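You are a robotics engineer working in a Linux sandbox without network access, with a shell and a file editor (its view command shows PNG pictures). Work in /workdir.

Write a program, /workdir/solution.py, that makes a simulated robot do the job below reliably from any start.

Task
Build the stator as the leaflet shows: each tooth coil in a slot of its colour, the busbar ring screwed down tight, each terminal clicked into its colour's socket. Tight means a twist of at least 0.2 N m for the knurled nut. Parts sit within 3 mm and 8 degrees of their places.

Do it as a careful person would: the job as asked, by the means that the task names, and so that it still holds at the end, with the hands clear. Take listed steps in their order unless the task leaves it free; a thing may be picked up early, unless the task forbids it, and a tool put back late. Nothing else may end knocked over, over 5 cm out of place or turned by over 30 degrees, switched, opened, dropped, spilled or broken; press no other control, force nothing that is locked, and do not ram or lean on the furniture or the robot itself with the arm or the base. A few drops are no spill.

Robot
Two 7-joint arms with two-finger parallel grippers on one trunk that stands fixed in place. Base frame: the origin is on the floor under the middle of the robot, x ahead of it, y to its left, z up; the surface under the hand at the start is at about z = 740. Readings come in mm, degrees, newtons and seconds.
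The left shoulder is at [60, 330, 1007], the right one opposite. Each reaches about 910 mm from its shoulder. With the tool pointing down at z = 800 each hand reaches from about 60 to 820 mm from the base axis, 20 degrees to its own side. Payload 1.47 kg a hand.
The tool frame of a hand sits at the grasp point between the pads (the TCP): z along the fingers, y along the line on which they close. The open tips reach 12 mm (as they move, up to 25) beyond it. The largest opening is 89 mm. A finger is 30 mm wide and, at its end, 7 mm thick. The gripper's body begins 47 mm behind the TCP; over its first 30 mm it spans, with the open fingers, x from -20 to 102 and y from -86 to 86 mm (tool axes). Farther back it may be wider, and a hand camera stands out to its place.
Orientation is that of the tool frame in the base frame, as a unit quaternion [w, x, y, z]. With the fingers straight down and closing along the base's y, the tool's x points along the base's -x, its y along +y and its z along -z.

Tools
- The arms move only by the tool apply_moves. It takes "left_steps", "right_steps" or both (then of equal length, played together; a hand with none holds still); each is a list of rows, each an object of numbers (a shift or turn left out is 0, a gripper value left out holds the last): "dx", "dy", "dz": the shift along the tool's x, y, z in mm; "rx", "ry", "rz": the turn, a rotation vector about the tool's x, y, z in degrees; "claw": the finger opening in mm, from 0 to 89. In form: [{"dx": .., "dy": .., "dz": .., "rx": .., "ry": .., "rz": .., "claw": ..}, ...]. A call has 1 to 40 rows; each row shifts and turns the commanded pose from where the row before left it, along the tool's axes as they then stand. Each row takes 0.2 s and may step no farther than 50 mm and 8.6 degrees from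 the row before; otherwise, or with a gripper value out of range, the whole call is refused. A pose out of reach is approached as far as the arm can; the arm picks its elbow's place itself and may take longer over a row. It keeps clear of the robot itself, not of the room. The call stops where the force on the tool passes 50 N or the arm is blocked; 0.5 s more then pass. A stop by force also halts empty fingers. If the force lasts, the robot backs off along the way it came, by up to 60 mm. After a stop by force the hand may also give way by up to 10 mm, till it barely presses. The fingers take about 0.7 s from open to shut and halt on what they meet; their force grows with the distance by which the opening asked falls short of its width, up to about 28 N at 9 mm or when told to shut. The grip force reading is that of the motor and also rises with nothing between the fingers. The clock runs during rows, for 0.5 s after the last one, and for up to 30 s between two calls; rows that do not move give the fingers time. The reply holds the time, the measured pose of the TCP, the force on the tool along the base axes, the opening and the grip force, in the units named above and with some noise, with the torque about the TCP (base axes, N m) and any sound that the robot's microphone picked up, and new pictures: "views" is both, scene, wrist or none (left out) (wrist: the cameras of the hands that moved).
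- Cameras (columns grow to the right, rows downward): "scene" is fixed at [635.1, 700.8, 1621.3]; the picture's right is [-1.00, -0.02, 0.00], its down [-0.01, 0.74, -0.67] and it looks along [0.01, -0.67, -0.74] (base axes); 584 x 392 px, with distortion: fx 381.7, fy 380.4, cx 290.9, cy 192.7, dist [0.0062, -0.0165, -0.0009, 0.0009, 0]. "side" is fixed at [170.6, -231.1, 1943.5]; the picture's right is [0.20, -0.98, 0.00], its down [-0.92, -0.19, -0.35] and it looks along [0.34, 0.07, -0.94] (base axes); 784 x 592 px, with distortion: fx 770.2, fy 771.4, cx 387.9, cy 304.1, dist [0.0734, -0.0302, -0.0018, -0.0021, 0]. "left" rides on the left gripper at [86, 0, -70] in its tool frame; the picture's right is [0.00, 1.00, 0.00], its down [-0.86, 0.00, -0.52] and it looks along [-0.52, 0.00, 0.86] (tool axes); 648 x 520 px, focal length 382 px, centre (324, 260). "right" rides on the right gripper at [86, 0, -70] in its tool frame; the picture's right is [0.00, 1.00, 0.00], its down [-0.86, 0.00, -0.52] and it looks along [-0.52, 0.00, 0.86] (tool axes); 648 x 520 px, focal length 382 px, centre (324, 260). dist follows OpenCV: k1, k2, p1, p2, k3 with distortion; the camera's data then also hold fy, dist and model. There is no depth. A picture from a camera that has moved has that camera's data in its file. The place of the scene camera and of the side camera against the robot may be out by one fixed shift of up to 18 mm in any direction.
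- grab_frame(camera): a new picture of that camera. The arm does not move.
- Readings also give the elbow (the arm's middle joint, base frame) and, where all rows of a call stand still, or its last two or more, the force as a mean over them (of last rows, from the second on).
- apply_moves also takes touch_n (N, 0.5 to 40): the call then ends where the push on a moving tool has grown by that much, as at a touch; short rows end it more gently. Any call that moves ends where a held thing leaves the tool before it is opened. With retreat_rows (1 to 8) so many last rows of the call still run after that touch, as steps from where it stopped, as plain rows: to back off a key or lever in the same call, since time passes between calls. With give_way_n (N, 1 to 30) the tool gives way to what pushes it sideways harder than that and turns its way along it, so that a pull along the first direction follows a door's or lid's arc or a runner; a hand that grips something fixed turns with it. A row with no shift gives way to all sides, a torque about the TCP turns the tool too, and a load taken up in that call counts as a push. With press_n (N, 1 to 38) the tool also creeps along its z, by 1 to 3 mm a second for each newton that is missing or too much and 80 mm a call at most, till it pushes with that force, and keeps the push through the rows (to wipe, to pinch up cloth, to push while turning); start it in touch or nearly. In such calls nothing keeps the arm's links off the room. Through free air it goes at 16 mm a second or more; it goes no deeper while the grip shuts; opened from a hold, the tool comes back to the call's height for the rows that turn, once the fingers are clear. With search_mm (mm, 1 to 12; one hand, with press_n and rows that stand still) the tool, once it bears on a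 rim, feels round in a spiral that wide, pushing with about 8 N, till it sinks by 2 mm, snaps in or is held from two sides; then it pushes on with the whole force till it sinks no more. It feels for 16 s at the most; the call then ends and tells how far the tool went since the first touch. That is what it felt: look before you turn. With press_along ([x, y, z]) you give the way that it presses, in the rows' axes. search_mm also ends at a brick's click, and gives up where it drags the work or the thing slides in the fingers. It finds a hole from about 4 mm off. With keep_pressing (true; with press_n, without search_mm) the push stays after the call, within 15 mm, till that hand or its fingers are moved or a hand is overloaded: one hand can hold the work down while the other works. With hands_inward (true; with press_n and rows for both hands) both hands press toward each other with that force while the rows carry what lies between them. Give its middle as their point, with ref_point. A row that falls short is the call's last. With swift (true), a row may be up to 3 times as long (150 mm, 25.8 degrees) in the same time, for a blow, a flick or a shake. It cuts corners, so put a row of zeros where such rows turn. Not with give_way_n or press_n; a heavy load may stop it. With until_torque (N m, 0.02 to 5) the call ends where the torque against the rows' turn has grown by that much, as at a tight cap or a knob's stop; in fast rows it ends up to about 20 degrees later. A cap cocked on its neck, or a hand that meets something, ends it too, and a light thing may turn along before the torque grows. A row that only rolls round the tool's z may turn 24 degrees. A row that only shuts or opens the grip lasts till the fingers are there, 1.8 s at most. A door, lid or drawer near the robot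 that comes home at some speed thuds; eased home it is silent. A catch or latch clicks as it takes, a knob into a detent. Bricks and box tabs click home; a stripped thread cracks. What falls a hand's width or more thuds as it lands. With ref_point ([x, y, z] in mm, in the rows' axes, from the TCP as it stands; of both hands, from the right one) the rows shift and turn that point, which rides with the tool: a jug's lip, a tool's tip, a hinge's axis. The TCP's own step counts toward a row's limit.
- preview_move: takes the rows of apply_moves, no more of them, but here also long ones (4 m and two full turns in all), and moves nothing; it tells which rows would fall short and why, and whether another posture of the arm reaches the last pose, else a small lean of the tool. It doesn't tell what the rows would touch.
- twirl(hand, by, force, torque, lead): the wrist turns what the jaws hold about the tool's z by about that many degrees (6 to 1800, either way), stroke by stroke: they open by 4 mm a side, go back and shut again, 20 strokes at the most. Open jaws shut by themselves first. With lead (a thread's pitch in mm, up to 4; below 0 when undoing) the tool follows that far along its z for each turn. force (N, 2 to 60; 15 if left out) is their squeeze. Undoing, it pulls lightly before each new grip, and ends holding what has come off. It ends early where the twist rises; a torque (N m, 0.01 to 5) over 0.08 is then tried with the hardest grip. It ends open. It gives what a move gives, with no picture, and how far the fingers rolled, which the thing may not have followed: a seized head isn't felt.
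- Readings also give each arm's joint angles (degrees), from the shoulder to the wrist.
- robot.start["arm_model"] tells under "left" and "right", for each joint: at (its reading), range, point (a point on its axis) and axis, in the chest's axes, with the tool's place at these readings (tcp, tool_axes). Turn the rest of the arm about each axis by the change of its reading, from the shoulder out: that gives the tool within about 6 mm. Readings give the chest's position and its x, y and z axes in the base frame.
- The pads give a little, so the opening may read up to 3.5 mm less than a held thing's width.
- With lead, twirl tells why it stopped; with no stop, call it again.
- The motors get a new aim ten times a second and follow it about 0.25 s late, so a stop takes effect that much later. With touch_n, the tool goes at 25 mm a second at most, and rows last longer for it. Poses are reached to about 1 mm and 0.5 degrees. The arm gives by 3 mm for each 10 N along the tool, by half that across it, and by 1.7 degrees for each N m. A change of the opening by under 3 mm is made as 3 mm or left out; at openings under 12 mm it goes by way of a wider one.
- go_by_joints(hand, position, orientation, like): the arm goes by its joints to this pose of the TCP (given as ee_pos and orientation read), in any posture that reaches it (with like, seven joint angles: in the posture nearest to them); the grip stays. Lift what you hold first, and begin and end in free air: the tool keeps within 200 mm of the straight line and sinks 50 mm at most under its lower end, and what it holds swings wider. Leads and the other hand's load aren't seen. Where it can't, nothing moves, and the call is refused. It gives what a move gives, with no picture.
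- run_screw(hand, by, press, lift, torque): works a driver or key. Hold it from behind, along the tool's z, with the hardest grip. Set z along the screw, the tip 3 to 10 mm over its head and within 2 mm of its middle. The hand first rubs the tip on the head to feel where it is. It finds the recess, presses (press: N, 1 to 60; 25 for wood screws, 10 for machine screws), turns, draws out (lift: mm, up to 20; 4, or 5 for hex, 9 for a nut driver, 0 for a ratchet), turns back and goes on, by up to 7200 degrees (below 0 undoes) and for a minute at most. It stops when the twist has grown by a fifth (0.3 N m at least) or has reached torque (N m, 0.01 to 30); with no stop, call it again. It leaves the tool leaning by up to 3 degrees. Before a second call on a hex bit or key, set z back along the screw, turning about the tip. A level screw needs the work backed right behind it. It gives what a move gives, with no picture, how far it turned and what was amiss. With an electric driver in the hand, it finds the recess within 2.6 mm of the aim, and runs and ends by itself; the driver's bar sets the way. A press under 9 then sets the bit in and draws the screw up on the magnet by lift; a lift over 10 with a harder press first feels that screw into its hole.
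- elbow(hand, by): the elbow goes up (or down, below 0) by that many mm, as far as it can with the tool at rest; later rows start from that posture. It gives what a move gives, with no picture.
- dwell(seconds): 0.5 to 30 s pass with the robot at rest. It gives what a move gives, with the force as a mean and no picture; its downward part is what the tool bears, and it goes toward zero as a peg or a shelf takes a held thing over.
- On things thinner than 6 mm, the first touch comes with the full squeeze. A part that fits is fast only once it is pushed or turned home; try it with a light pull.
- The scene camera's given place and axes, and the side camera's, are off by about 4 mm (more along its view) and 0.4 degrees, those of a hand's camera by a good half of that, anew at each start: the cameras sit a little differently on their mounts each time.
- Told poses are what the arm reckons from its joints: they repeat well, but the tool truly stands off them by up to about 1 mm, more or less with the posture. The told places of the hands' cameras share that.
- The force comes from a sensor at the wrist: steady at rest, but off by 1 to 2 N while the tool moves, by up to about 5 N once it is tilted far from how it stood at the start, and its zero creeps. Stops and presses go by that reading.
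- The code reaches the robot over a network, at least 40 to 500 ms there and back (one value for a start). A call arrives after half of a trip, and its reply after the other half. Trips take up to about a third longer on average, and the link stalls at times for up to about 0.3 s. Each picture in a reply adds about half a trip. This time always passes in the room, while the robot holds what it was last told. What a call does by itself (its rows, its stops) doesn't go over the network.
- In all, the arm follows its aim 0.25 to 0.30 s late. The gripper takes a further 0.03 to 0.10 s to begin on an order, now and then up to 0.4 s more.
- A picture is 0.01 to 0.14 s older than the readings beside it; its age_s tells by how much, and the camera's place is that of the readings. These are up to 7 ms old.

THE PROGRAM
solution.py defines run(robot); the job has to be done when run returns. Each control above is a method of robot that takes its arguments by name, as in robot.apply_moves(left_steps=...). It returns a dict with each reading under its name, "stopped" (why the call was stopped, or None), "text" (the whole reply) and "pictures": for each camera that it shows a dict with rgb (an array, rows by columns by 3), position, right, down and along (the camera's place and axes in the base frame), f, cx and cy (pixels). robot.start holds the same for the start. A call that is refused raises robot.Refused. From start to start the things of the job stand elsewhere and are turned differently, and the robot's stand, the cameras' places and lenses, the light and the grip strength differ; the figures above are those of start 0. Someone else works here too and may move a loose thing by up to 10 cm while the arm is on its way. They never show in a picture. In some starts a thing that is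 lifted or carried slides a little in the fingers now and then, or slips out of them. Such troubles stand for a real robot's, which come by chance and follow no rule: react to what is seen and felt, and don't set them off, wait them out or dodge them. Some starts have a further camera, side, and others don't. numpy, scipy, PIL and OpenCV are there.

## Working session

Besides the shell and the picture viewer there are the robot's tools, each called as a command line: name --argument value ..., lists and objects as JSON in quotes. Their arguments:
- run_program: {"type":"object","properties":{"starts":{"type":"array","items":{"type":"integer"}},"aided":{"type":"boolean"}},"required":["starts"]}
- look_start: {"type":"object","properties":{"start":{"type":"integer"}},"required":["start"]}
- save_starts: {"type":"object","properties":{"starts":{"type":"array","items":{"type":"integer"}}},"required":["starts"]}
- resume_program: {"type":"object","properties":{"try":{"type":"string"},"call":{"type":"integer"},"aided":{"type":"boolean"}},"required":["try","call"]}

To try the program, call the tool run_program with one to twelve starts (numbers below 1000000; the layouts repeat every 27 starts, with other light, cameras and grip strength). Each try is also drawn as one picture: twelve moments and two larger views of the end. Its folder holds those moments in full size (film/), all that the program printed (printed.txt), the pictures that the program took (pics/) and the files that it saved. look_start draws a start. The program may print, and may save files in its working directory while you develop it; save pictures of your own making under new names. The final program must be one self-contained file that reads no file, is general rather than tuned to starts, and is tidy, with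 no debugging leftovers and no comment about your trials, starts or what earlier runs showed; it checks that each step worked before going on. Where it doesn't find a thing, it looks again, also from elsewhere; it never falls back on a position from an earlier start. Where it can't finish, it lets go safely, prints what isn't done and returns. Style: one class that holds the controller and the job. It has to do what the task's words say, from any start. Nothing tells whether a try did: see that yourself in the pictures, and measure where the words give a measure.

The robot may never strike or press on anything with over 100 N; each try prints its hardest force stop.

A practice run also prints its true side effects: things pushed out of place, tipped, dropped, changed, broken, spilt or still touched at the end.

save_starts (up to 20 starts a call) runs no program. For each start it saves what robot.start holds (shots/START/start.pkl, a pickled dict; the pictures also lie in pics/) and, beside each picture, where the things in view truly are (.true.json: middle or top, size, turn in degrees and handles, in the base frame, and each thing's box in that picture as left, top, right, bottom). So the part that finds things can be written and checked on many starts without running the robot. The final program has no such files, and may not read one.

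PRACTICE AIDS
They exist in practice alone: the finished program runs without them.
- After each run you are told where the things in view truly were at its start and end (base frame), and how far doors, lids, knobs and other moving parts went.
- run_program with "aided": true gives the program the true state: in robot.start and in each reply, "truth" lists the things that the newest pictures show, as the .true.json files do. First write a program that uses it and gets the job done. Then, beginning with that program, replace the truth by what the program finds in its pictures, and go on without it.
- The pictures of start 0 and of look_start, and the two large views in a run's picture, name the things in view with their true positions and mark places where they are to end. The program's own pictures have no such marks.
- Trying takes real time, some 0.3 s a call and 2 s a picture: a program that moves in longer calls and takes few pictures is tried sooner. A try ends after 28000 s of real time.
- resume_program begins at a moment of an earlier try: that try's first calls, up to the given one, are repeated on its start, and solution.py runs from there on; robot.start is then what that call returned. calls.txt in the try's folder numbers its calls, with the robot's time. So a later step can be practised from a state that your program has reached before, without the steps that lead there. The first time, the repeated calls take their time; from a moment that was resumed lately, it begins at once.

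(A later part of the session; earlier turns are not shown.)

```bash
cd /workdir && cat src/30_see.py src/40_find.py
```

```text
    # ------------------------------------------------------------------ pictures

    def view_from(self, hand, reply):
        """The hand camera's picture in a reply, with how strongly each pixel has each tint."""
        picture = reply["pictures"][hand]
        rgb = cv2.GaussianBlur(picture["rgb"].astype(np.float32), (0, 0), 0.7)
        sample = rgb[::4, ::4].reshape(-1, 3)
        bright = sample.max(1)
        grey = sample[(bright > 60) & (bright < 240) & (np.ptp(sample, axis=1) < 0.25 * bright)]
        if len(grey) > 500:
            rgb /= np.median(grey / grey.mean(1, keepdims=True), 0)
        hue = (cv2.cvtColor(rgb, cv2.COLOR_RGB2HSV)[..., 0] + 60) % 360 - 60
        saturation = np.ptp(rgb, axis=2) / (rgb.max(2) + 8)
        tints = {name: np.clip(np.minimum(hue - low, high - hue) / 4 + 0.5, 0, 1)
                 * np.clip(2 * saturation / usual - 0.5, 0, 1)
                 for name, (low, high, usual) in TINTS.items()}
        told = shift(*reply[hand + "_ee_pos"])
        told[:3, :3] = Rotation.from_matrix(
            np.array([picture["right"], picture["down"], picture["along"]]).T).as_matrix()
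        view = Record(hand=hand, rgb=rgb, hue=hue, tints=tints, told=told, focal=picture["f"],
                      centre=np.array([picture["cx"], picture["cy"]]) - 0.5,
                      pose=told @ self.arms[hand].lens)
        view.tool = told @ self.arms[hand].unmount
        view.clear = self.clear_area(view, reply[hand + "_grip_width"])
        view.cores = [cv2.erode((tints[name] > 0.5).astype(np.uint8), np.ones((3, 3))) for name in BODY_TINTS]
        view.owner = np.argmin([cv2.distanceTransform(1 - core, cv2.DIST_L2, 3) for core in view.cores], 0)
        view.coloured = sum(tints.values()) > 0.5
        return view

    def clear_area(self, view, opening):
        """The part of a picture that is off its border and not hidden by the fingers."""
        clear = np.zeros(view.hue.shape, np.uint8)
        clear[2:-2, 2:-2] = 1
        for side, profile in itertools.product((1, -1), (((-1, 1), (8, 1), (14, -8), (14, -38), (-1, -38)),
                                                         ((5, -38), (20, -38), (40, -65), (5, -65)))):
            corners = [(x, side * (opening / 2 + y), self.fingertip(opening) + z) for x in (-16, 16) for y, z in profile]
            outline = self.project(view, apply(view.tool, corners))
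            cv2.fillConvexPoly(clear, cv2.convexHull(outline.astype(np.int32)), 0)
        return clear.astype(bool)

    @staticmethod
    def project(view, points, pose=None):
        pose = view.pose if pose is None else pose
        local = (points - pose[:3, 3]) @ pose[:3, :3]
        return local[..., :2] / np.maximum(local[..., 2:], 1) * view.focal + view.centre

    @staticmethod
    def unproject(view, pixels, height):
        """Where the rays through these pixels meet the level plane at this height."""
        pixels = np.atleast_2d(pixels)
        rays = np.c_[(pixels - view.centre) / view.focal, np.ones(len(pixels))] @ view.pose[:3, :3].T
        eye = view.pose[:3, 3]
        return eye + rays * ((height - eye[2]) / np.minimum(rays[:, 2], -0.05))[:, None]

    def in_sight(self, view, points):
        columns, rows = np.round(self.project(view, points)).astype(int).T
        height, width = view.clear.shape
        return view.clear[np.clip(rows, 0, height - 1), np.clip(columns, 0, width - 1)]

    @staticmethod
    def blobs(view, mask, least=12):
        """The connected areas of a mask that are wholly in sight."""
        count, labels, stats, centres = cv2.connectedComponentsWithStats(mask.astype(np.uint8))
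        cut = set(np.unique(labels[~view.clear]))
        return [Record(labels=labels, label=label, box=stats[label, :4], area=stats[label, 4],
                       pixel=centres[label])
                for label in range(1, count) if stats[label, 4] >= least and label not in cut]

    def spots(self, view, height, diameter):
        """Round coloured marks of this size, taken to lie level at this height."""
        found = []
        for colour in COLOURS:
            for blob in self.blobs(view, view.tints[colour] > 0.5):
                point, right, below = self.unproject(view, blob.pixel + [(0, 0), (1, 0), (0, 1)], height)
                size = np.sqrt(blob.area * np.linalg.norm(np.cross(right - point, below - point)) * 4 / np.pi)
                if 0.75 < size / diameter < 1.35:
                    found.append(Record(colour=colour, pixel=blob.pixel, point=point))
        return found

    # ------------------------------------------------------------------ fitting shapes to pictures

    @staticmethod
    def tints_of(part):
        return {"ring": COLOURS, "nut": ("brass",)}.get(part.kind, (part.colour, "copper"))

    @staticmethod
    def is_round(kind, pose):
        """Whether the part looks alike from all sides as it stands."""
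        return kind in ("nut", "terminal") and abs(pose[2, 2]) > 0.9

    @staticmethod
    def middle(part):
        return apply(part.pose, SHAPES[part.kind].middle)

    @staticmethod
    def corners(part):
        return apply(part.pose, np.vstack([piece.corners for piece in SHAPES[part.kind].pieces]))

    def window(self, view, part, pixels, margin):
        """A box round these pixels, with the part's tints as they show there and each one's weight.
        Copper fades at a slant, so it counts for less where little of it shows."""
        limit = np.array(view.hue.shape[::-1])
        left, top = np.clip(pixels.min(0) - margin, 0, limit - 2).astype(int)
        right, bottom = np.clip(pixels.max(0) + margin, (left + 2, top + 2), limit).astype(int)
        area = np.s_[top:bottom, left:right]
        shown, weight = np.zeros((2, bottom - top, right - left, 3), np.float32)
        for layer, name in enumerate(self.tints_of(part)):
            shown[..., layer], weight[..., layer] = view.tints[name][area], view.clear[area]
            if name == "copper":
                weight[..., layer] *= np.clip(2 * shown[..., layer].sum() / (shown.sum() + 1e-6), 0.3, 0.8)
        return Record(view=view, area=area, corner=np.array([left, top]), shown=shown * weight, weight=weight)

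    def draw(self, window, kind, pose, fine=3):
        """The tints that a part at this pose would show in a window."""
        eye = apply(np.linalg.inv(pose), window.view.pose[:3, 3])

        def far_first(first, second):
            for axis in (2, 0):
                if first.high[axis] <= second.low[axis]:
                    return -1 if eye[axis] > second.low[axis] else 1
                if second.high[axis] <= first.low[axis]:
                    return 1 if eye[axis] > first.low[axis] else -1
            return 0

        height, width, _ = window.shown.shape
        canvas = np.zeros((height * fine, width * fine, 3), np.uint8)
        for piece in sorted(SHAPES[kind].pieces, key=cmp_to_key(far_first)):
            pixels = (self.project(window.view, apply(pose, piece.corners)) - window.corner + 0.5) * fine - 0.5
            outline = cv2.convexHull(np.round(np.clip(pixels, -9999, 9999) * 16).astype(np.int32))
            cv2.fillConvexPoly(canvas, outline, piece.ink, cv2.LINE_8, 4)
        return cv2.resize(canvas, (width, height), interpolation=cv2.INTER_AREA) * window.weight / 255

    def match(self, window, kind, pose):
        """The share of the drawn and the shown tints that agree."""
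        drawn = self.draw(window, kind, pose)
        return float(np.minimum(drawn, window.shown).sum() / (np.maximum(drawn, window.shown).sum() + 1e-6))

    def fit(self, window, part, free=(0, 1, 5), axes=np.eye(4)):
        """Moves a part till its drawing matches the picture, and returns how well it then does.
        free picks from the three shifts and the three turns along the given axes."""
        frame = axes.copy()
        frame[:3, 3] = self.middle(part)
        local = np.linalg.inv(frame) @ part.pose
        pixel = np.linalg.norm(frame[:3, 3] - window.view.pose[:3, 3]) / window.view.focal
        lever = 0.7 * SHAPES[part.kind].radius

        def pose_at(values):
            change = np.zeros(6)
            change[list(free)] = values * pixel
            return frame @ shift(*change[:3]) @ turn(*np.degrees(change[3:] / lever)) @ local

        def drawn(values, blur):
            return cv2.GaussianBlur(self.draw(window, part.kind, pose_at(values)), (0, 0), blur).ravel()

        values, unit = np.zeros(len(free)), np.eye(len(free))
        for blur in (2.0, 1.0):
            wanted = cv2.GaussianBlur(window.shown, (0, 0), blur).ravel()
            for _ in range(5):
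                slopes = np.array([drawn(values + step, blur) - drawn(values - step, blur)
                                   for step in unit * 0.5 * blur]) / blur
                step = np.linalg.solve(slopes @ slopes.T + 0.02 * unit, slopes @ (wanted - drawn(values, blur)))
                values += np.clip(step, -2 * blur, 2 * blur)
                if np.abs(step).max() < 0.1 * blur:
                    break
        part.pose = pose_at(values)
        return self.match(window, part.kind, part.pose)

    def guesses(self, view, blob, kind, colour, rests, level):
        """The part in each of these rests and turned every way, laid over a blob: the best few."""
        left, top, width, height = blob.box
        window = self.window(view, Record(kind=kind, colour=colour),
                             np.array([(left, top), (left + width, top + height)]), 6 + max(width, height) // 4)
        own = cv2.dilate((blob.labels[window.area] == blob.label).astype(np.uint8), np.ones((5, 5)))
        window.shown *= own[..., None]
        window.weight[view.coloured[window.area] & (own == 0)] = 0

        def centre_of(layers):
            moments = cv2.moments(layers.sum(2))
            return np.array([moments["m10"], moments["m01"]]) / (moments["m00"] + 1e-6) + window.corner

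        found, pixel = [], centre_of(window.shown)
        spread = self.unproject(view, np.argwhere(own)[:, ::-1] + window.corner, level + 20)[:, :2]
        lengthwise = heading(np.linalg.eigh(np.cov(spread.T))[1][:, 1])
        for rest in rests:
            middle = apply(rest, SHAPES[kind].middle)
            point = self.unproject(view, pixel, level + middle[2])[0]
            yaws = [0] if self.is_round(kind, rest) else range(0, 360, 30)
            if kind == "coil" and abs(rest[2, 2]) < 0.5:
                yaws = lengthwise - heading(rest[:3, 2]) + np.array([0, 180])
            for yaw in yaws:
                pose = shift(*point) @ turn(z=yaw) @ shift(*-middle) @ rest
                drawn = self.draw(window, kind, pose, 1)
                if 0.4 < drawn.sum() / (window.shown.sum() + 1e-6) < 2.3:
                    pose = shift(*(point - self.unproject(view, centre_of(drawn), point[2])[0])) @ pose
                    found.append(Record(kind=kind, colour=colour, pose=pose, window=window,
                                        score=self.match(window, kind, pose)))
        distinct = []
        for guess in sorted(found, key=lambda guess: -guess.score):
            if all(angle_between(guess.pose, other.pose) > 45 for other in distinct):
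                distinct.append(guess)
        return distinct[:4]

    def explain(self, view, blob, kinds, level):
        """The part that a blob shows, or None. Unusual rests are tried where the usual ones fail."""
        best = None
        for rests, handicap in ((slice(0, 1), 0.0), (slice(1, None), 0.04)):
            for kind, colour in kinds:
                for guess in self.guesses(view, blob, kind, colour, SHAPES[kind].rests[rests], level):
                    if guess.score < (best.score - 0.2 if best else 0.3):
                        break
                    free = (0, 1) if self.is_round(kind, guess.pose) else (0, 1, 5)
                    score = self.fit(guess.window, guess, free) - handicap
                    if score > (best.score if best else 0.45):
                        best = Record(kind=kind, colour=colour, pose=guess.pose, level=level, score=score)
            if best and best.score > 0.8:
                break
        if best and best.kind == "nut" and self.is_round("nut", best.pose):
            best.pose = shift(*self.hole_offset(view, best)) @ best.pose
        return best

    def hole_offset(self, view, nut):
        """From the middle of a level nut's face to the dark hole that the picture shows in it."""
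        face = apply(nut.pose, np.c_[circle(8), np.full(24, NUT_HEIGHT)])
        mask = cv2.fillConvexPoly(np.zeros(view.hue.shape, np.uint8), self.project(view, face).astype(np.int32), 1)
        rows, columns = np.nonzero(mask & view.clear)
        level = view.rgb[rows, columns, 0]
        darkness = np.clip(2 - 3 * level / np.percentile(level, 60), 0, 1) if len(level) else level
        if darkness.sum() < 5:
            return np.zeros(3)
        pixel = darkness @ np.c_[columns, rows] / darkness.sum()
        return self.unproject(view, pixel, face[:, 2].mean())[0] - face.mean(0)

    def find_ring(self, view, level):
        """The ring, from two or three of its socket discs and the copper bars beside them, or None."""
        bars = np.vstack([np.c_[circle(radius), np.full(24, RING_HEIGHT)] for radius in range(38, 56, 2)])
        for first, second in itertools.combinations(self.spots(view, level + RING_HEIGHT, 21.7), 2):
            places = [(COLOURS.index(disc.colour) - 1) * SOCKET_SPACING for disc in (first, second)]
            span = second.point - first.point
            if first.colour == second.colour or abs(np.linalg.norm(span) / (places[1] - places[0]) - 1) > 0.09:
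                continue
            pose = shift(*first.point) @ turn(z=heading(span)) @ shift(-places[0], -SOCKET_OFFSET, -RING_HEIGHT)
            points = apply(pose, bars)
            columns, rows = np.round(self.project(view, points[self.in_sight(view, points)])).astype(int).T
            if len(rows) < 40 or view.tints["copper"][rows, columns].mean() > 0.08:
                ring = Record(kind="ring", colour=None, pose=pose, level=level)
                ring.score = self.fit(self.window(view, ring, self.project(view, self.corners(ring)), 6), ring)
                if ring.score > 0.6 and (len(rows) >= 40 or ring.score > 0.85):
                    return ring
        return None

    def shows_fixture(self, view, pixel):
        """Whether the ray through a pixel meets the housing's top, a fitted part or the leaflet."""
        ray = np.vstack([self.unproject(view, pixel, self.table + height) for height in range(60, 200, 6)])
        beside, above = self.gaps(self.furniture + self.fixture(), ray)
        return ((beside < 0) & (above < 0)).any()

    def find_parts(self, view, near=None, within=np.inf):
        """The loose parts that a picture shows, or those of them that lie near a point."""
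        ring = self.find_ring(view, self.table)
        found = [ring] if ring and self.is_open_ground(self.middle(ring)) else []
        for index, colour in enumerate(COLOURS):
            tint = view.tints[BODY_TINTS[index]] + view.tints["copper"] * (view.owner == index)
            for blob in self.blobs(view, cv2.morphologyEx(tint, cv2.MORPH_CLOSE, np.ones((3, 3))) > 0.5, 60):
                own = (view.cores[index] > 0) & (blob.labels == blob.label)
                low, high = (self.unproject(view, blob.pixel, self.table + height)[0] for height in (12, 45))
                if (own.sum() < max(15, 0.06 * blob.area) or self.shows_fixture(view, blob.pixel)
                        or not (self.is_open_ground(low) or self.is_open_ground(high))
                        or near is not None and np.linalg.norm((low - near)[:2]) > within
                        or ring and self.gaps(self.outline(ring), low)[0].min() < 0):
                    continue
                kinds = [("coil", colour), ("terminal", colour)]
                if colour == "yellow":
                    hue = np.median(view.hue[own])
                    kinds = kinds * int(hue > 41) + [("nut", None)] * int(hue < 47)
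                readings = [self.explain(view, blob, kinds, self.table + PLATE_TOP * on_plate)
                            for on_plate in {self.plate_gap(point) < 0 for point in (low, high)}]
                readings = [part for part in readings if part and self.is_open_ground(self.middle(part))]
                found += sorted(readings, key=lambda part: -part.score - (
                    (self.plate_gap(self.middle(part)) < -2) == (part.level > self.table)))[:1]
        return found

    # ------------------------------------------------------------------ finding things

    def snap(self, hand):
        self.hold_still(hand, {"dz": 0.0}, views="wrist")
        return self.view_from(hand, self.reply)

    def aimed(self, hand, point, yaw, pitch, distance):
        """The tool pose that has a point in the middle of the hand's picture, this far off."""
        arm, pose = self.arms[hand], tool((0, 0, 0), yaw, pitch)
        centre = apply(pose @ np.linalg.inv(arm.unmount) @ arm.lens, (0, 0, distance))
        return shift(*(point - centre)) @ pose

    def look_from(self, hand, pose):
        self.work_with(hand)
        self.travel(hand, pose)
        if self.opening(hand) < WIDE_OPEN - 5:
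            self.set_claw(hand, WIDE_OPEN)
        return self.snap(hand)

    def viewpoints(self, hand, point, distance, slants):
        """Those poses that the arm can take for a look at a point, from pairs of yaw and pitch."""
        outward = heading(point - self.arms[hand].shoulder)
        poses = np.array([self.aimed(hand, point, outward + yaw, pitch, distance) for yaw, pitch in slants])
        room = self.clearance(poses, self.hand_balls(WIDE_OPEN), self.furniture, self.table + CARRY_HEIGHT)
        return poses[np.isfinite(self.inverse(hand, poses)[1]) & (room > 0)]

    def look_at(self, point, distance=330.0, attempt=0):
        """A view of a point by the nearer hand; each attempt gives another one."""
        slants = [(0, 10), (70, 10), (-70, 10), (0, 31), (50, 31), (-50, 31), (0, 50), (130, 0), (-130, 0)]
        for hand in sorted(HANDS, key=lambda hand: np.linalg.norm(point - self.arms[hand].shoulder)):
            poses = self.viewpoints(hand, point, distance, slants)
            if len(poses):
                return self.look_from(hand, poses[attempt % len(poses)])
        raise RuntimeError("neither camera gets a view of the spot")

    def survey(self, attempt=0):
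        """Views of the whole bench from high up; each attempt takes them from other places."""
        ahead, aside = ((0, 0), (-45, 90), (45, -90))[attempt % 3]
        views = []
        for hand in HANDS:
            side = self.arms[hand].side
            for x, y, pitch in ((700, 450, 31), (410, 450, 20), (410, 150, 20), (700, 150, 31)):
                point = np.array([x + ahead, side * (y + aside), self.table])
                views.append(self.look_from(hand, self.aimed(hand, point, 0, pitch, 470)))
        return views

    def find_housing(self, views):
        """Sets the housing's pose and its slots' colours from the nine dots on its rim."""
        dots = [dot for view in views for dot in self.spots(view, self.table + RIM_TOP, 11.0)]
        points = np.array([dot.point for dot in dots]).reshape(-1, 3)
        chord, best = np.linalg.norm(DOTS[1] - DOTS[0]), (0, None, None)
        for first, second in itertools.permutations(points, 2):
            if abs(np.linalg.norm(second - first) - chord) < 5:
                yaw = heading(second - first) - heading(DOTS[1] - DOTS[0])
                pose = shift(*first) @ turn(z=yaw) @ shift(*-DOTS[0]) @ turn(z=-40 * round(yaw / 40))
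                near = np.linalg.norm(apply(pose, DOTS)[:, None] - points, axis=2) < 10
                if near.any(1).all() and near.sum() > best[0]:
                    best = near.sum(), pose, near
        if best[0]:
            self.housing = best[1]
            self.slot_colours = [max(COLOURS, key=lambda colour: sum(
                dot.colour == colour for dot in itertools.compress(dots, row))) for row in best[2]]
        return sorted(self.slot_colours) == sorted(COLOURS * 3)

    def find_furniture(self, views):
        """Sets the outlines of the two pale things: the terminal holder and the leaning leaflet."""
        holder, paper = [], []
        for view in views:
            level = view.rgb.mean(2)
            warmth = (view.rgb[..., 0] - view.rgb[..., 2]) / (level + 1)
            pale = (level > 1.08 * np.median(level[view.clear])) & (warmth > 0.035) & (warmth < 0.3)
            pale = cv2.morphologyEx(pale.astype(np.uint8), cv2.MORPH_OPEN, np.ones((5, 5)))
            for contour in cv2.findContours(pale, cv2.RETR_EXTERNAL, cv2.CHAIN_APPROX_NONE)[0]:
                top = self.unproject(view, contour[:, 0], self.table + 15)[:, :2]
                centre, size, yaw = cv2.minAreaRect(top.astype(np.float32))
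                ahead, aside = centre - self.housing[:2, 3]
                if np.allclose(sorted(size), (44, 130), atol=7) and np.hypot(ahead, aside) > 160:
                    holder = [self.block(shift(*centre) @ turn(z=yaw), size[0] / 2, size[1] / 2, 6, self.table + 17)]
                elif min(size) > 90 and ahead > 150 and abs(aside) < 400:
                    paper.extend(self.unproject(view, contour[:, 0], self.table)[:, :2])
        self.furniture = holder + (self.leaflet_outline(np.array(paper)) if paper else [])
        return bool(paper)

    def leaflet_outline(self, points):
        """Steps that cover the leaflet, whose foot is the straight near edge of these points."""
        def foot(yaw):
            local = points @ turn(z=yaw)[:2, :2]
            return local[local[:, 0] < np.percentile(local[:, 0], 0.5) + 9]

        yaw = max(np.arange(-25, 25, 0.5), key=lambda yaw: len(foot(yaw)) - 20 * foot(yaw)[:, 0].std())
        edge = foot(yaw)
        frame = turn(z=yaw) @ shift(np.percentile(edge[:, 0], 20), (edge[:, 1].min() + edge[:, 1].max()) / 2)
        backs = (0, 4, 10, 20, 35, 50, 70, 90, 115, 140)
        return [self.block(frame @ shift(100 + back / 2), 100 - back / 2, np.ptp(edge[:, 1]) / 2, 2,
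                           self.table + 3 + 1.8 * farther) for back, farther in zip(backs, backs[1:])]

    def dot_sightings(self, view, housing, within):
        """Pairs of a rim dot's number and the spot in the picture that shows it."""
        spots = self.spots(view, housing[2, 3] + RIM_TOP, 11.0)
        return [(index, spot) for index, point in enumerate(apply(housing, DOTS)) for spot in spots
                if spot.colour == self.slot_colours[index] and np.linalg.norm(spot.point - point) < within]

    def calibrate(self, hand):
        """Fits the camera's mounting, and the housing's pose as this arm reckons it, to the rim's dots."""
        arm = self.arms[hand]
        poses = self.viewpoints(hand, apply(self.housing, (0, 0, RIM_TOP)), 245,
                                [(-150, -12), (-80, 12), (0, 35), (0, 0), (80, 12), (150, -12),
                                 (50, 35), (-50, 35), (0, 55)])
        views = [self.look_from(hand, pose) for pose in poses[:6]]
        sightings = [(view, index, spot.pixel) for view in views
                     for index, spot in self.dot_sightings(view, self.housing, 14)]
        if len(sightings) < 18:
            raise RuntimeError(f"the {hand} camera sees too little of the housing's dots")

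        def unpack(values):
            return (arm.lens @ shift(*values[:3]) @ turn(*values[3:6]),
                    self.housing @ shift(*values[6:9]) @ turn(z=values[9]))

        def misses(values):
            lens, housing = unpack(values)
            return np.concatenate([self.project(view, apply(housing, DOTS[index]), view.told @ lens) - pixel
                                   for view, index, pixel in sightings] + [values[:3] / 8, values[3:6]])

        arm.lens, arm.housing = unpack(least_squares(misses, np.zeros(10), loss="soft_l1", f_scale=0.5).x)
        self.housing, self.table = arm.housing, arm.housing[2, 3]

    def note(self, views, near=None, within=np.inf):
        """Brings the list of loose parts up to date with these views, or with a patch of them."""
        def telling(part, view):
            ray = self.middle(part) - view.pose[:3, 3]
            return part.score + 0.3 * min(np.hypot(*ray[:2]) / -ray[2], 0.5) - np.linalg.norm(ray) / 1500

        def expected(part):
            return ((near is None or np.linalg.norm((self.middle(part) - near)[:2]) < within - 15)
                    and any(self.in_sight(view, self.corners(part)).all() for view in views))

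        found = [(telling(part, view), part) for view in views for part in self.find_parts(view, near, within)]
        found.sort(key=lambda entry: (entry[1].kind != "ring", -entry[0]))
        kept = []
        for part in [part for _, part in found] + [part for part in self.parts if not expected(part)]:
            if not any(other.kind == part.kind == "ring" or self.gaps(self.outline(other), self.middle(part))[0].min() < 4
                       for other in kept):
                kept.append(part)
        self.parts = kept

    def missing(self):
        """The sorts of part that are still needed, and of which too few have been seen."""
        needed = Counter(sort_of(place) for place in self.places if not place.filled)
        return needed - Counter(map(sort_of, self.parts))

    def search(self, spot, attempt):
        """Looks for missing parts: round a spot from several sides, then over the whole bench."""
        for side in range(3):
            if self.missing():
                self.note([self.look_at(spot, attempt=3 * attempt + side)])
        if self.missing():
            self.note(self.survey(attempt))

    def get_bearings(self):
        """Finds the housing, the furniture and the loose parts, and calibrates both cameras."""
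        for hand in HANDS:
            self.park(hand)
        views = []
        for attempt in range(3):
            views += self.survey(attempt)
            if self.find_housing(views) and self.find_furniture(views):
                break
        if sorted(self.slot_colours) != sorted(COLOURS * 3):
            raise RuntimeError("the housing is not to be seen")
        for hand in HANDS[::-1]:
            self.calibrate(hand)
        for view in views:
            view.pose = view.told @ self.arms[view.hand].lens
        self.find_furniture(views)
        self.note(views)
```

```bash
cd /workdir && cat src/50_plan.py
```

```text
    # ------------------------------------------------------------------ choosing grips

    @staticmethod
    def pinches(part):
        """Where the pads can close on a part: the point between them, the line that they close
        along, the width there, and the pitches of the hand at which the part can then be fitted."""
        upright, gentle = abs(part.pose[2, 2]) > 0.9, (0, 12, -12, 24, -24)
        if part.kind == "coil":
            return ([((0, 0, 0), 0, 24.3, gentle), ((3, 0, 0), 90, 26, ())] if upright
                    else [((2.9, 0, 33), 0, 29.8, ()), ((0, 0, 33), 90, 26, ())])
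        if part.kind == "ring":
            return [((0, 60.2, 0), 90, 50.8, gentle[:3])] + [
                (apply(turn(z=way), (46.4, 0, 0)), way, 23, ()) for way in range(214, 330, 28)]
        if part.kind == "nut":
            return [((0, 0, 7), way, 25.6, gentle[:3] if upright else ()) for way in range(0, 180, 18)]
        return [((0, 0, 2.7), 90, 14.8, () if upright else (55, -55)), ((0, 0, 12), 90, 14.8, ()),
                ((0, 0, TERMINAL_LENGTH / 2), None, TERMINAL_LENGTH, ())]

    def pad_pose(self, point, yaw, pitch, bite, opening):
        """The tool pose whose lowest pad corner is level with a point, and whose pads are centred
        over that point where they are bite higher."""
        slope = np.radians(max(abs(pitch), 1e-3))
        centre = (min(30 * np.cos(slope), bite / np.tan(slope)) - bite * np.tan(slope)) / 2
        side = 1 if pitch >= 0 else -1
        corner = apply(shift(*point) @ turn(z=yaw), (-side * centre, 0, 0))
        return tool(corner, yaw, pitch) @ shift(15 * side, 0, -self.fingertip(opening))

    def grips(self, part):
        """The ways to take a part from where it lies, each with the tool's pose in the part's frame."""
        tall = part.kind == "coil" and part.pose[2, 2] > 0.9
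        height, bite = (50.5, 11.5) if tall else (1.6, 10.5 if part.kind == "ring" else 6.3)
        found = []
        for point, way, width, fitting in self.pinches(part):
            closing = part.pose[:3, :3] @ ((0, 0, 1) if way is None else turn(z=way)[:3, 0])
            if abs(closing[2]) > 0.1:
                continue
            x, y, _ = apply(part.pose, point)
            pitches = fitting if 55 in fitting else (0, 12, -12, 24, -24, 36, -36, 46)
            for yaw, pitch in itertools.product(heading(closing) + np.array([90, -90]), pitches):
                pose = self.pad_pose((x, y, part.level + height), yaw, pitch, bite, width)
                if 55 in fitting and (pitch < 0 or pose[:3, 2] @ part.pose[:3, 2] < 0):
                    continue
                found.append(Record(pose=np.linalg.inv(part.pose) @ pose, width=width, opening=width + 13,
                                    fits=pitch in fitting,
                                    cost=abs(pitch) / 16 * (55 not in fitting) + 0.5 * (not fitting)))
        return found

    def rough_grips(self, part):
        """Grips from any side, which serve only to get a part out of a tight spot."""
        found = []
        for way in range(0, 180 * (part.kind != "ring"), 15):
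            corners = apply(turn(z=-way), self.corners(part))
            (x, y, _), width = (corners.min(0) + corners.max(0)) / 2, np.ptp(corners[:, 0])
            heights = {max(part.level + 1.6, corners[:, 2].max() - bite) for bite in (26, 12)}
            for aside, height, yaw, pitch in itertools.product((0, 9, -9), heights, (way + 90, way - 90),
                                                               (0, 24, -24, 46, -46)):
                if width < 72 and not (aside and pitch):
                    pose = self.pad_pose(apply(turn(z=way), (x, y + aside, height)), yaw, pitch, 6.3, width)
                    found.append(Record(pose=np.linalg.inv(part.pose) @ pose, width=width, opening=width + 9,
                                        fits=False, cost=1 + abs(aside) / 9 + abs(pitch) / 30 + width / 10))
        return found

    def judge(self, hand, poses, lifts, grip, rows, margin=0.0):
        """The cost of working at each tool pose, coming down onto it from lifts higher."""
        highs = poses.copy()
        highs[:, 2, 3] += lifts
        joints, cost = self.inverse(hand, highs)
        left = np.flatnonzero(np.isfinite(cost))
        if len(left):
            balls = self.hand_balls(grip.width, grip.opening)
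            room = self.clearance(poses[left], balls, rows, -np.inf)
            free = (room > margin) & (self.clearance(poses[left], balls, [], self.table) > 0)
            cost[left] += (self.inverse(hand, poses[left], joints[left])[1]
                           + np.where(free, np.maximum(0, 1 - room / 10), np.inf))
        return cost

    def ways_to_take(self, part, grips, instead_of=None, margin=0.0):
        """Those grips with which a hand can take a part, as (cost, hand, grip), cheapest first.
        A grip that has failed costs more, and after two failures it is left out."""
        rows, ways = self.obstacles(without=instead_of or part), []
        for hand, width in itertools.product(HANDS, {grip.width for grip in grips}):
            alike = [grip for grip in grips if grip.width == width]
            poses = np.array([part.pose @ grip.pose for grip in alike])
            for grip, pose, cost in zip(alike, poses, self.judge(hand, poses, CARRY_HEIGHT, alike[0], rows, margin)):
                failed = sum(np.linalg.norm((pose - other)[:3, 3]) < 8 and angle_between(pose, other) < 7
                             for other in self.failures)
                if np.isfinite(cost) and failed < 2:
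                    ways.append((cost + grip.cost + failed, hand, grip))
        return sorted(ways, key=lambda way: way[0])

    def letting_go(self, kind, seat, grip):
        """The tool pose at which a part is let go. A coil slides down the last of its slot alone,
        as the fingers have to stay over its neighbours."""
        pose = seat @ grip.pose
        if kind == "coil":
            lowest = apply(pose, self.finger_points(grip.width))[:, 2].min()
            return shift(z=seat[2, 3] + COIL_HEIGHT + 2 - lowest) @ pose
        return shift(z=THREAD_START - RING_TOP) @ pose if kind == "nut" else pose

    def lift_over(self, kind, poses, grip):
        """How much higher than these poses a hand with a part in it is at the carrying height."""
        points = apply(np.linalg.inv(grip.pose), self.corners(Record(kind=kind, pose=np.eye(4))))
        balls = np.vstack([self.hand_balls(grip.width), np.c_[points, np.zeros(len(points))]])
        depth = RING_HEIGHT if kind == "ring" else 0
        return depth - self.clearance(poses, balls, [], self.table + CARRY_HEIGHT)

    def best_seat(self, hand, grip, places):
        """The cheapest way for a hand with this grip to fill one of these places: cost, place, spin."""
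        kind = places[0].kind
        options = [(place, spin) for place in places
                   for spin in (range(0, 360, 15) if kind in ("nut", "terminal") else [0])]
        seats = [self.housing @ place.pose @ turn(z=spin) for place, spin in options]
        poses = np.array([self.letting_go(kind, seat, grip) for seat in seats])
        lifts = self.lift_over(kind, poses, grip)
        costs = self.judge(hand, poses, lifts, Record(width=grip.width, opening=grip.width + 8), self.obstacles())
        return (costs.min(), *options[costs.argmin()])

    def direct_plan(self, part, places):
        """A plan to fit a part with the grip that takes it from where it lies, or None."""
        best = None
        grips = [grip for grip in self.grips(part) if grip.fits and part.score > SURE_MATCH]
        for cost, hand, grip in self.ways_to_take(part, grips):
            if best is None or cost < best.cost - 0.5:
                more, place, spin = self.best_seat(hand, grip, places)
                if np.isfinite(more) and (best is None or cost + more < best.cost):
                    best = Record(action=self.fit_part, cost=cost + more, part=part, hand=hand, grip=grip,
                                  place=place, spin=spin)
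        return best

    def free_spots(self, part):
        """Other points of the bench with room for this part, those on its way to the housing first."""
        spots = np.array([(x, y, self.table) for x in range(390, 760, 45) for y in range(-500, 501, 50)])
        room = self.gaps(self.obstacles(without=part), spots)[0].min(1) - SHAPES[part.kind].reach
        detour = sum(np.linalg.norm(spots - end, axis=1) for end in (self.middle(part), self.housing[:3, 3]))
        order = np.argsort(detour + 4 * np.maximum(0, 45 - room))
        return spots[order][(room > 15)[order] & (np.abs(spots[order, 1] - self.housing[1, 3]) < 500)]

    def setting_down(self, kind, rests, grip):
        """The tool poses that set a part down in these rests; higher where a finger is in the way."""
        poses = rests @ grip.pose
        sunk = -self.clearance(poses, self.hand_balls(grip.width, grip.opening), [], self.table + 1)
        poses[:, 2, 3] += np.clip(sunk, 0, 0 if kind == "coil" else 10)
        return poses

    def moving_plan(self, part, ways, rest, sequels):
        """A plan to take a part in one of these ways and to set it down in this rest, at a spot and
        turn from which one of the sequels can take it again; or None."""
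        ways = [way for hand in HANDS for way in [way for way in ways if way[1] == hand][:6]]
        rest = shift(*-apply(rest, SHAPES[part.kind].middle)[:2]) @ rest
        rows, spots = self.obstacles(without=part), self.free_spots(part)
        for first in range(0, len(spots) if sequels and ways else 0, 12):
            rests = np.array([shift(*spot) @ turn(z=yaw) @ rest for spot in spots[first:first + 12]
                              for yaw in range(0, 360, 30)])
            onward = np.min([cost + self.judge(hand, rests @ grip.pose, CARRY_HEIGHT, grip, rows, 1.0)
                             for cost, hand, grip in sequels], 0)
            costs = onward + [cost + self.judge(hand, self.setting_down(part.kind, rests, grip), CARRY_HEIGHT, grip, rows)
                              for cost, hand, grip in ways]
            if np.isfinite(costs.min()):
                way, index = np.unravel_index(costs.argmin(), costs.shape)
                return Record(action=self.move_part, cost=costs.min(), part=part, hand=ways[way][1],
                              grip=ways[way][2], rest=rests[index])
        return None

    def staging_plan(self, part, places):
        """A plan to set a part down so that a new grip can fit it, or None."""
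        rest = SHAPES[part.kind].rests[0]
        model = Record(kind=part.kind, pose=shift(z=self.table) @ rest, level=self.table)
        sequels = [(grip.cost + self.best_seat(hand, grip, places)[0], hand, grip) for hand in HANDS
                   for grip in [grip for grip in self.grips(model) if grip.fits][:10]]
        sequels = sorted((way for way in sequels if np.isfinite(way[0])), key=lambda way: way[0])[:6]
        ways = [way for way in self.ways_to_take(part, self.grips(part)) if (rest @ way[2].pose)[2, 2] < -0.55]
        return self.moving_plan(part, ways, rest, sequels)

    def clearing_plan(self, part):
        """A plan to move a part as it lies to a roomy spot, or None."""
        grips = self.grips(part)
        sequels = [(0, hand, grip) for hand in HANDS for grip in sorted(grips, key=lambda grip: grip.cost)[:2]]
        ways = self.ways_to_take(part, grips + self.rough_grips(part))
        return self.moving_plan(part, ways, shift(z=-part.level) @ part.pose, sequels)

    def dragging_plan(self, part):
        """A plan to draw a part along under the shut fingertips, to where a grip reaches it; or None."""
        corners, rows = self.corners(part), self.obstacles(without=part)
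        top = apply(part.pose, (0, 48, RING_HEIGHT)) if part.kind == "ring" else np.r_[
            self.middle(part)[:2], corners[:, 2].max()]
        touches = [Record(pose=np.linalg.inv(part.pose) @ self.pad_pose(top, yaw, pitch, 1.0, 0),
                          width=0, opening=0, cost=abs(pitch) / 30)
                   for yaw in range(0, 360, 20) for pitch in (0, 20, -20, 35, -35, 50)]
        ways, walls = self.ways_to_take(part, touches)[:12], [row for row in rows if row[6] > part.level + 3]
        rolls = part.kind in ("nut", "terminal") and not self.is_round(part.kind, part.pose)
        slides = [length * turn(z=heading(part.pose[:3, 2]) * rolls + way)[:3, 0]
                  for length in (40, 75, 110, 150) for way in range(0, 360, 20)]
        slides.sort(key=lambda slide: np.linalg.norm(slide) + rolls * 5 * np.linalg.norm(np.cross(slide, part.pose[:3, 2])))
        for slide in slides if ways else ():
            path = np.linspace(0, 1, 9)[:, None] * slide
            room = self.gaps(walls, corners + path[:, None])[0].min((1, 2))
            end = Record(kind=part.kind, pose=shift(*slide) @ part.pose, level=part.level)
            if room.min() < min(room[0], 0) - 1.5 or not self.ways_to_take(end, self.grips(end), part, 3.0):
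                continue
            for _, hand, grip in ways:
                poses = np.array([shift(*step) @ part.pose @ grip.pose for step in path])
                if np.isfinite(self.judge(hand, poses, CARRY_HEIGHT, grip, rows)).all():
                    return Record(action=self.drag_part, part=part, hand=hand, grip=grip, slide=slide)
        return None

    def plan(self, places):
        """How to bring a loose part to one of these places, or else nearer to that; or None."""
        wanted = [part for part in self.parts if sort_of(part) == sort_of(places[0])]
        for planner in (self.direct_plan, self.staging_plan):
            plans = [plan for part in wanted for plan in [planner(part, places)] if plan]
            if plans:
                return min(plans, key=lambda plan: plan.cost)
        neighbours = [other for part in wanted for other in self.parts if sort_of(other) != sort_of(part)
                      and self.gaps(self.outline(other), self.corners(part))[0].min() < 35]
        return next(filter(None, itertools.chain(map(self.clearing_plan, wanted + neighbours),
                                                 map(self.dragging_plan, wanted))), None)
```

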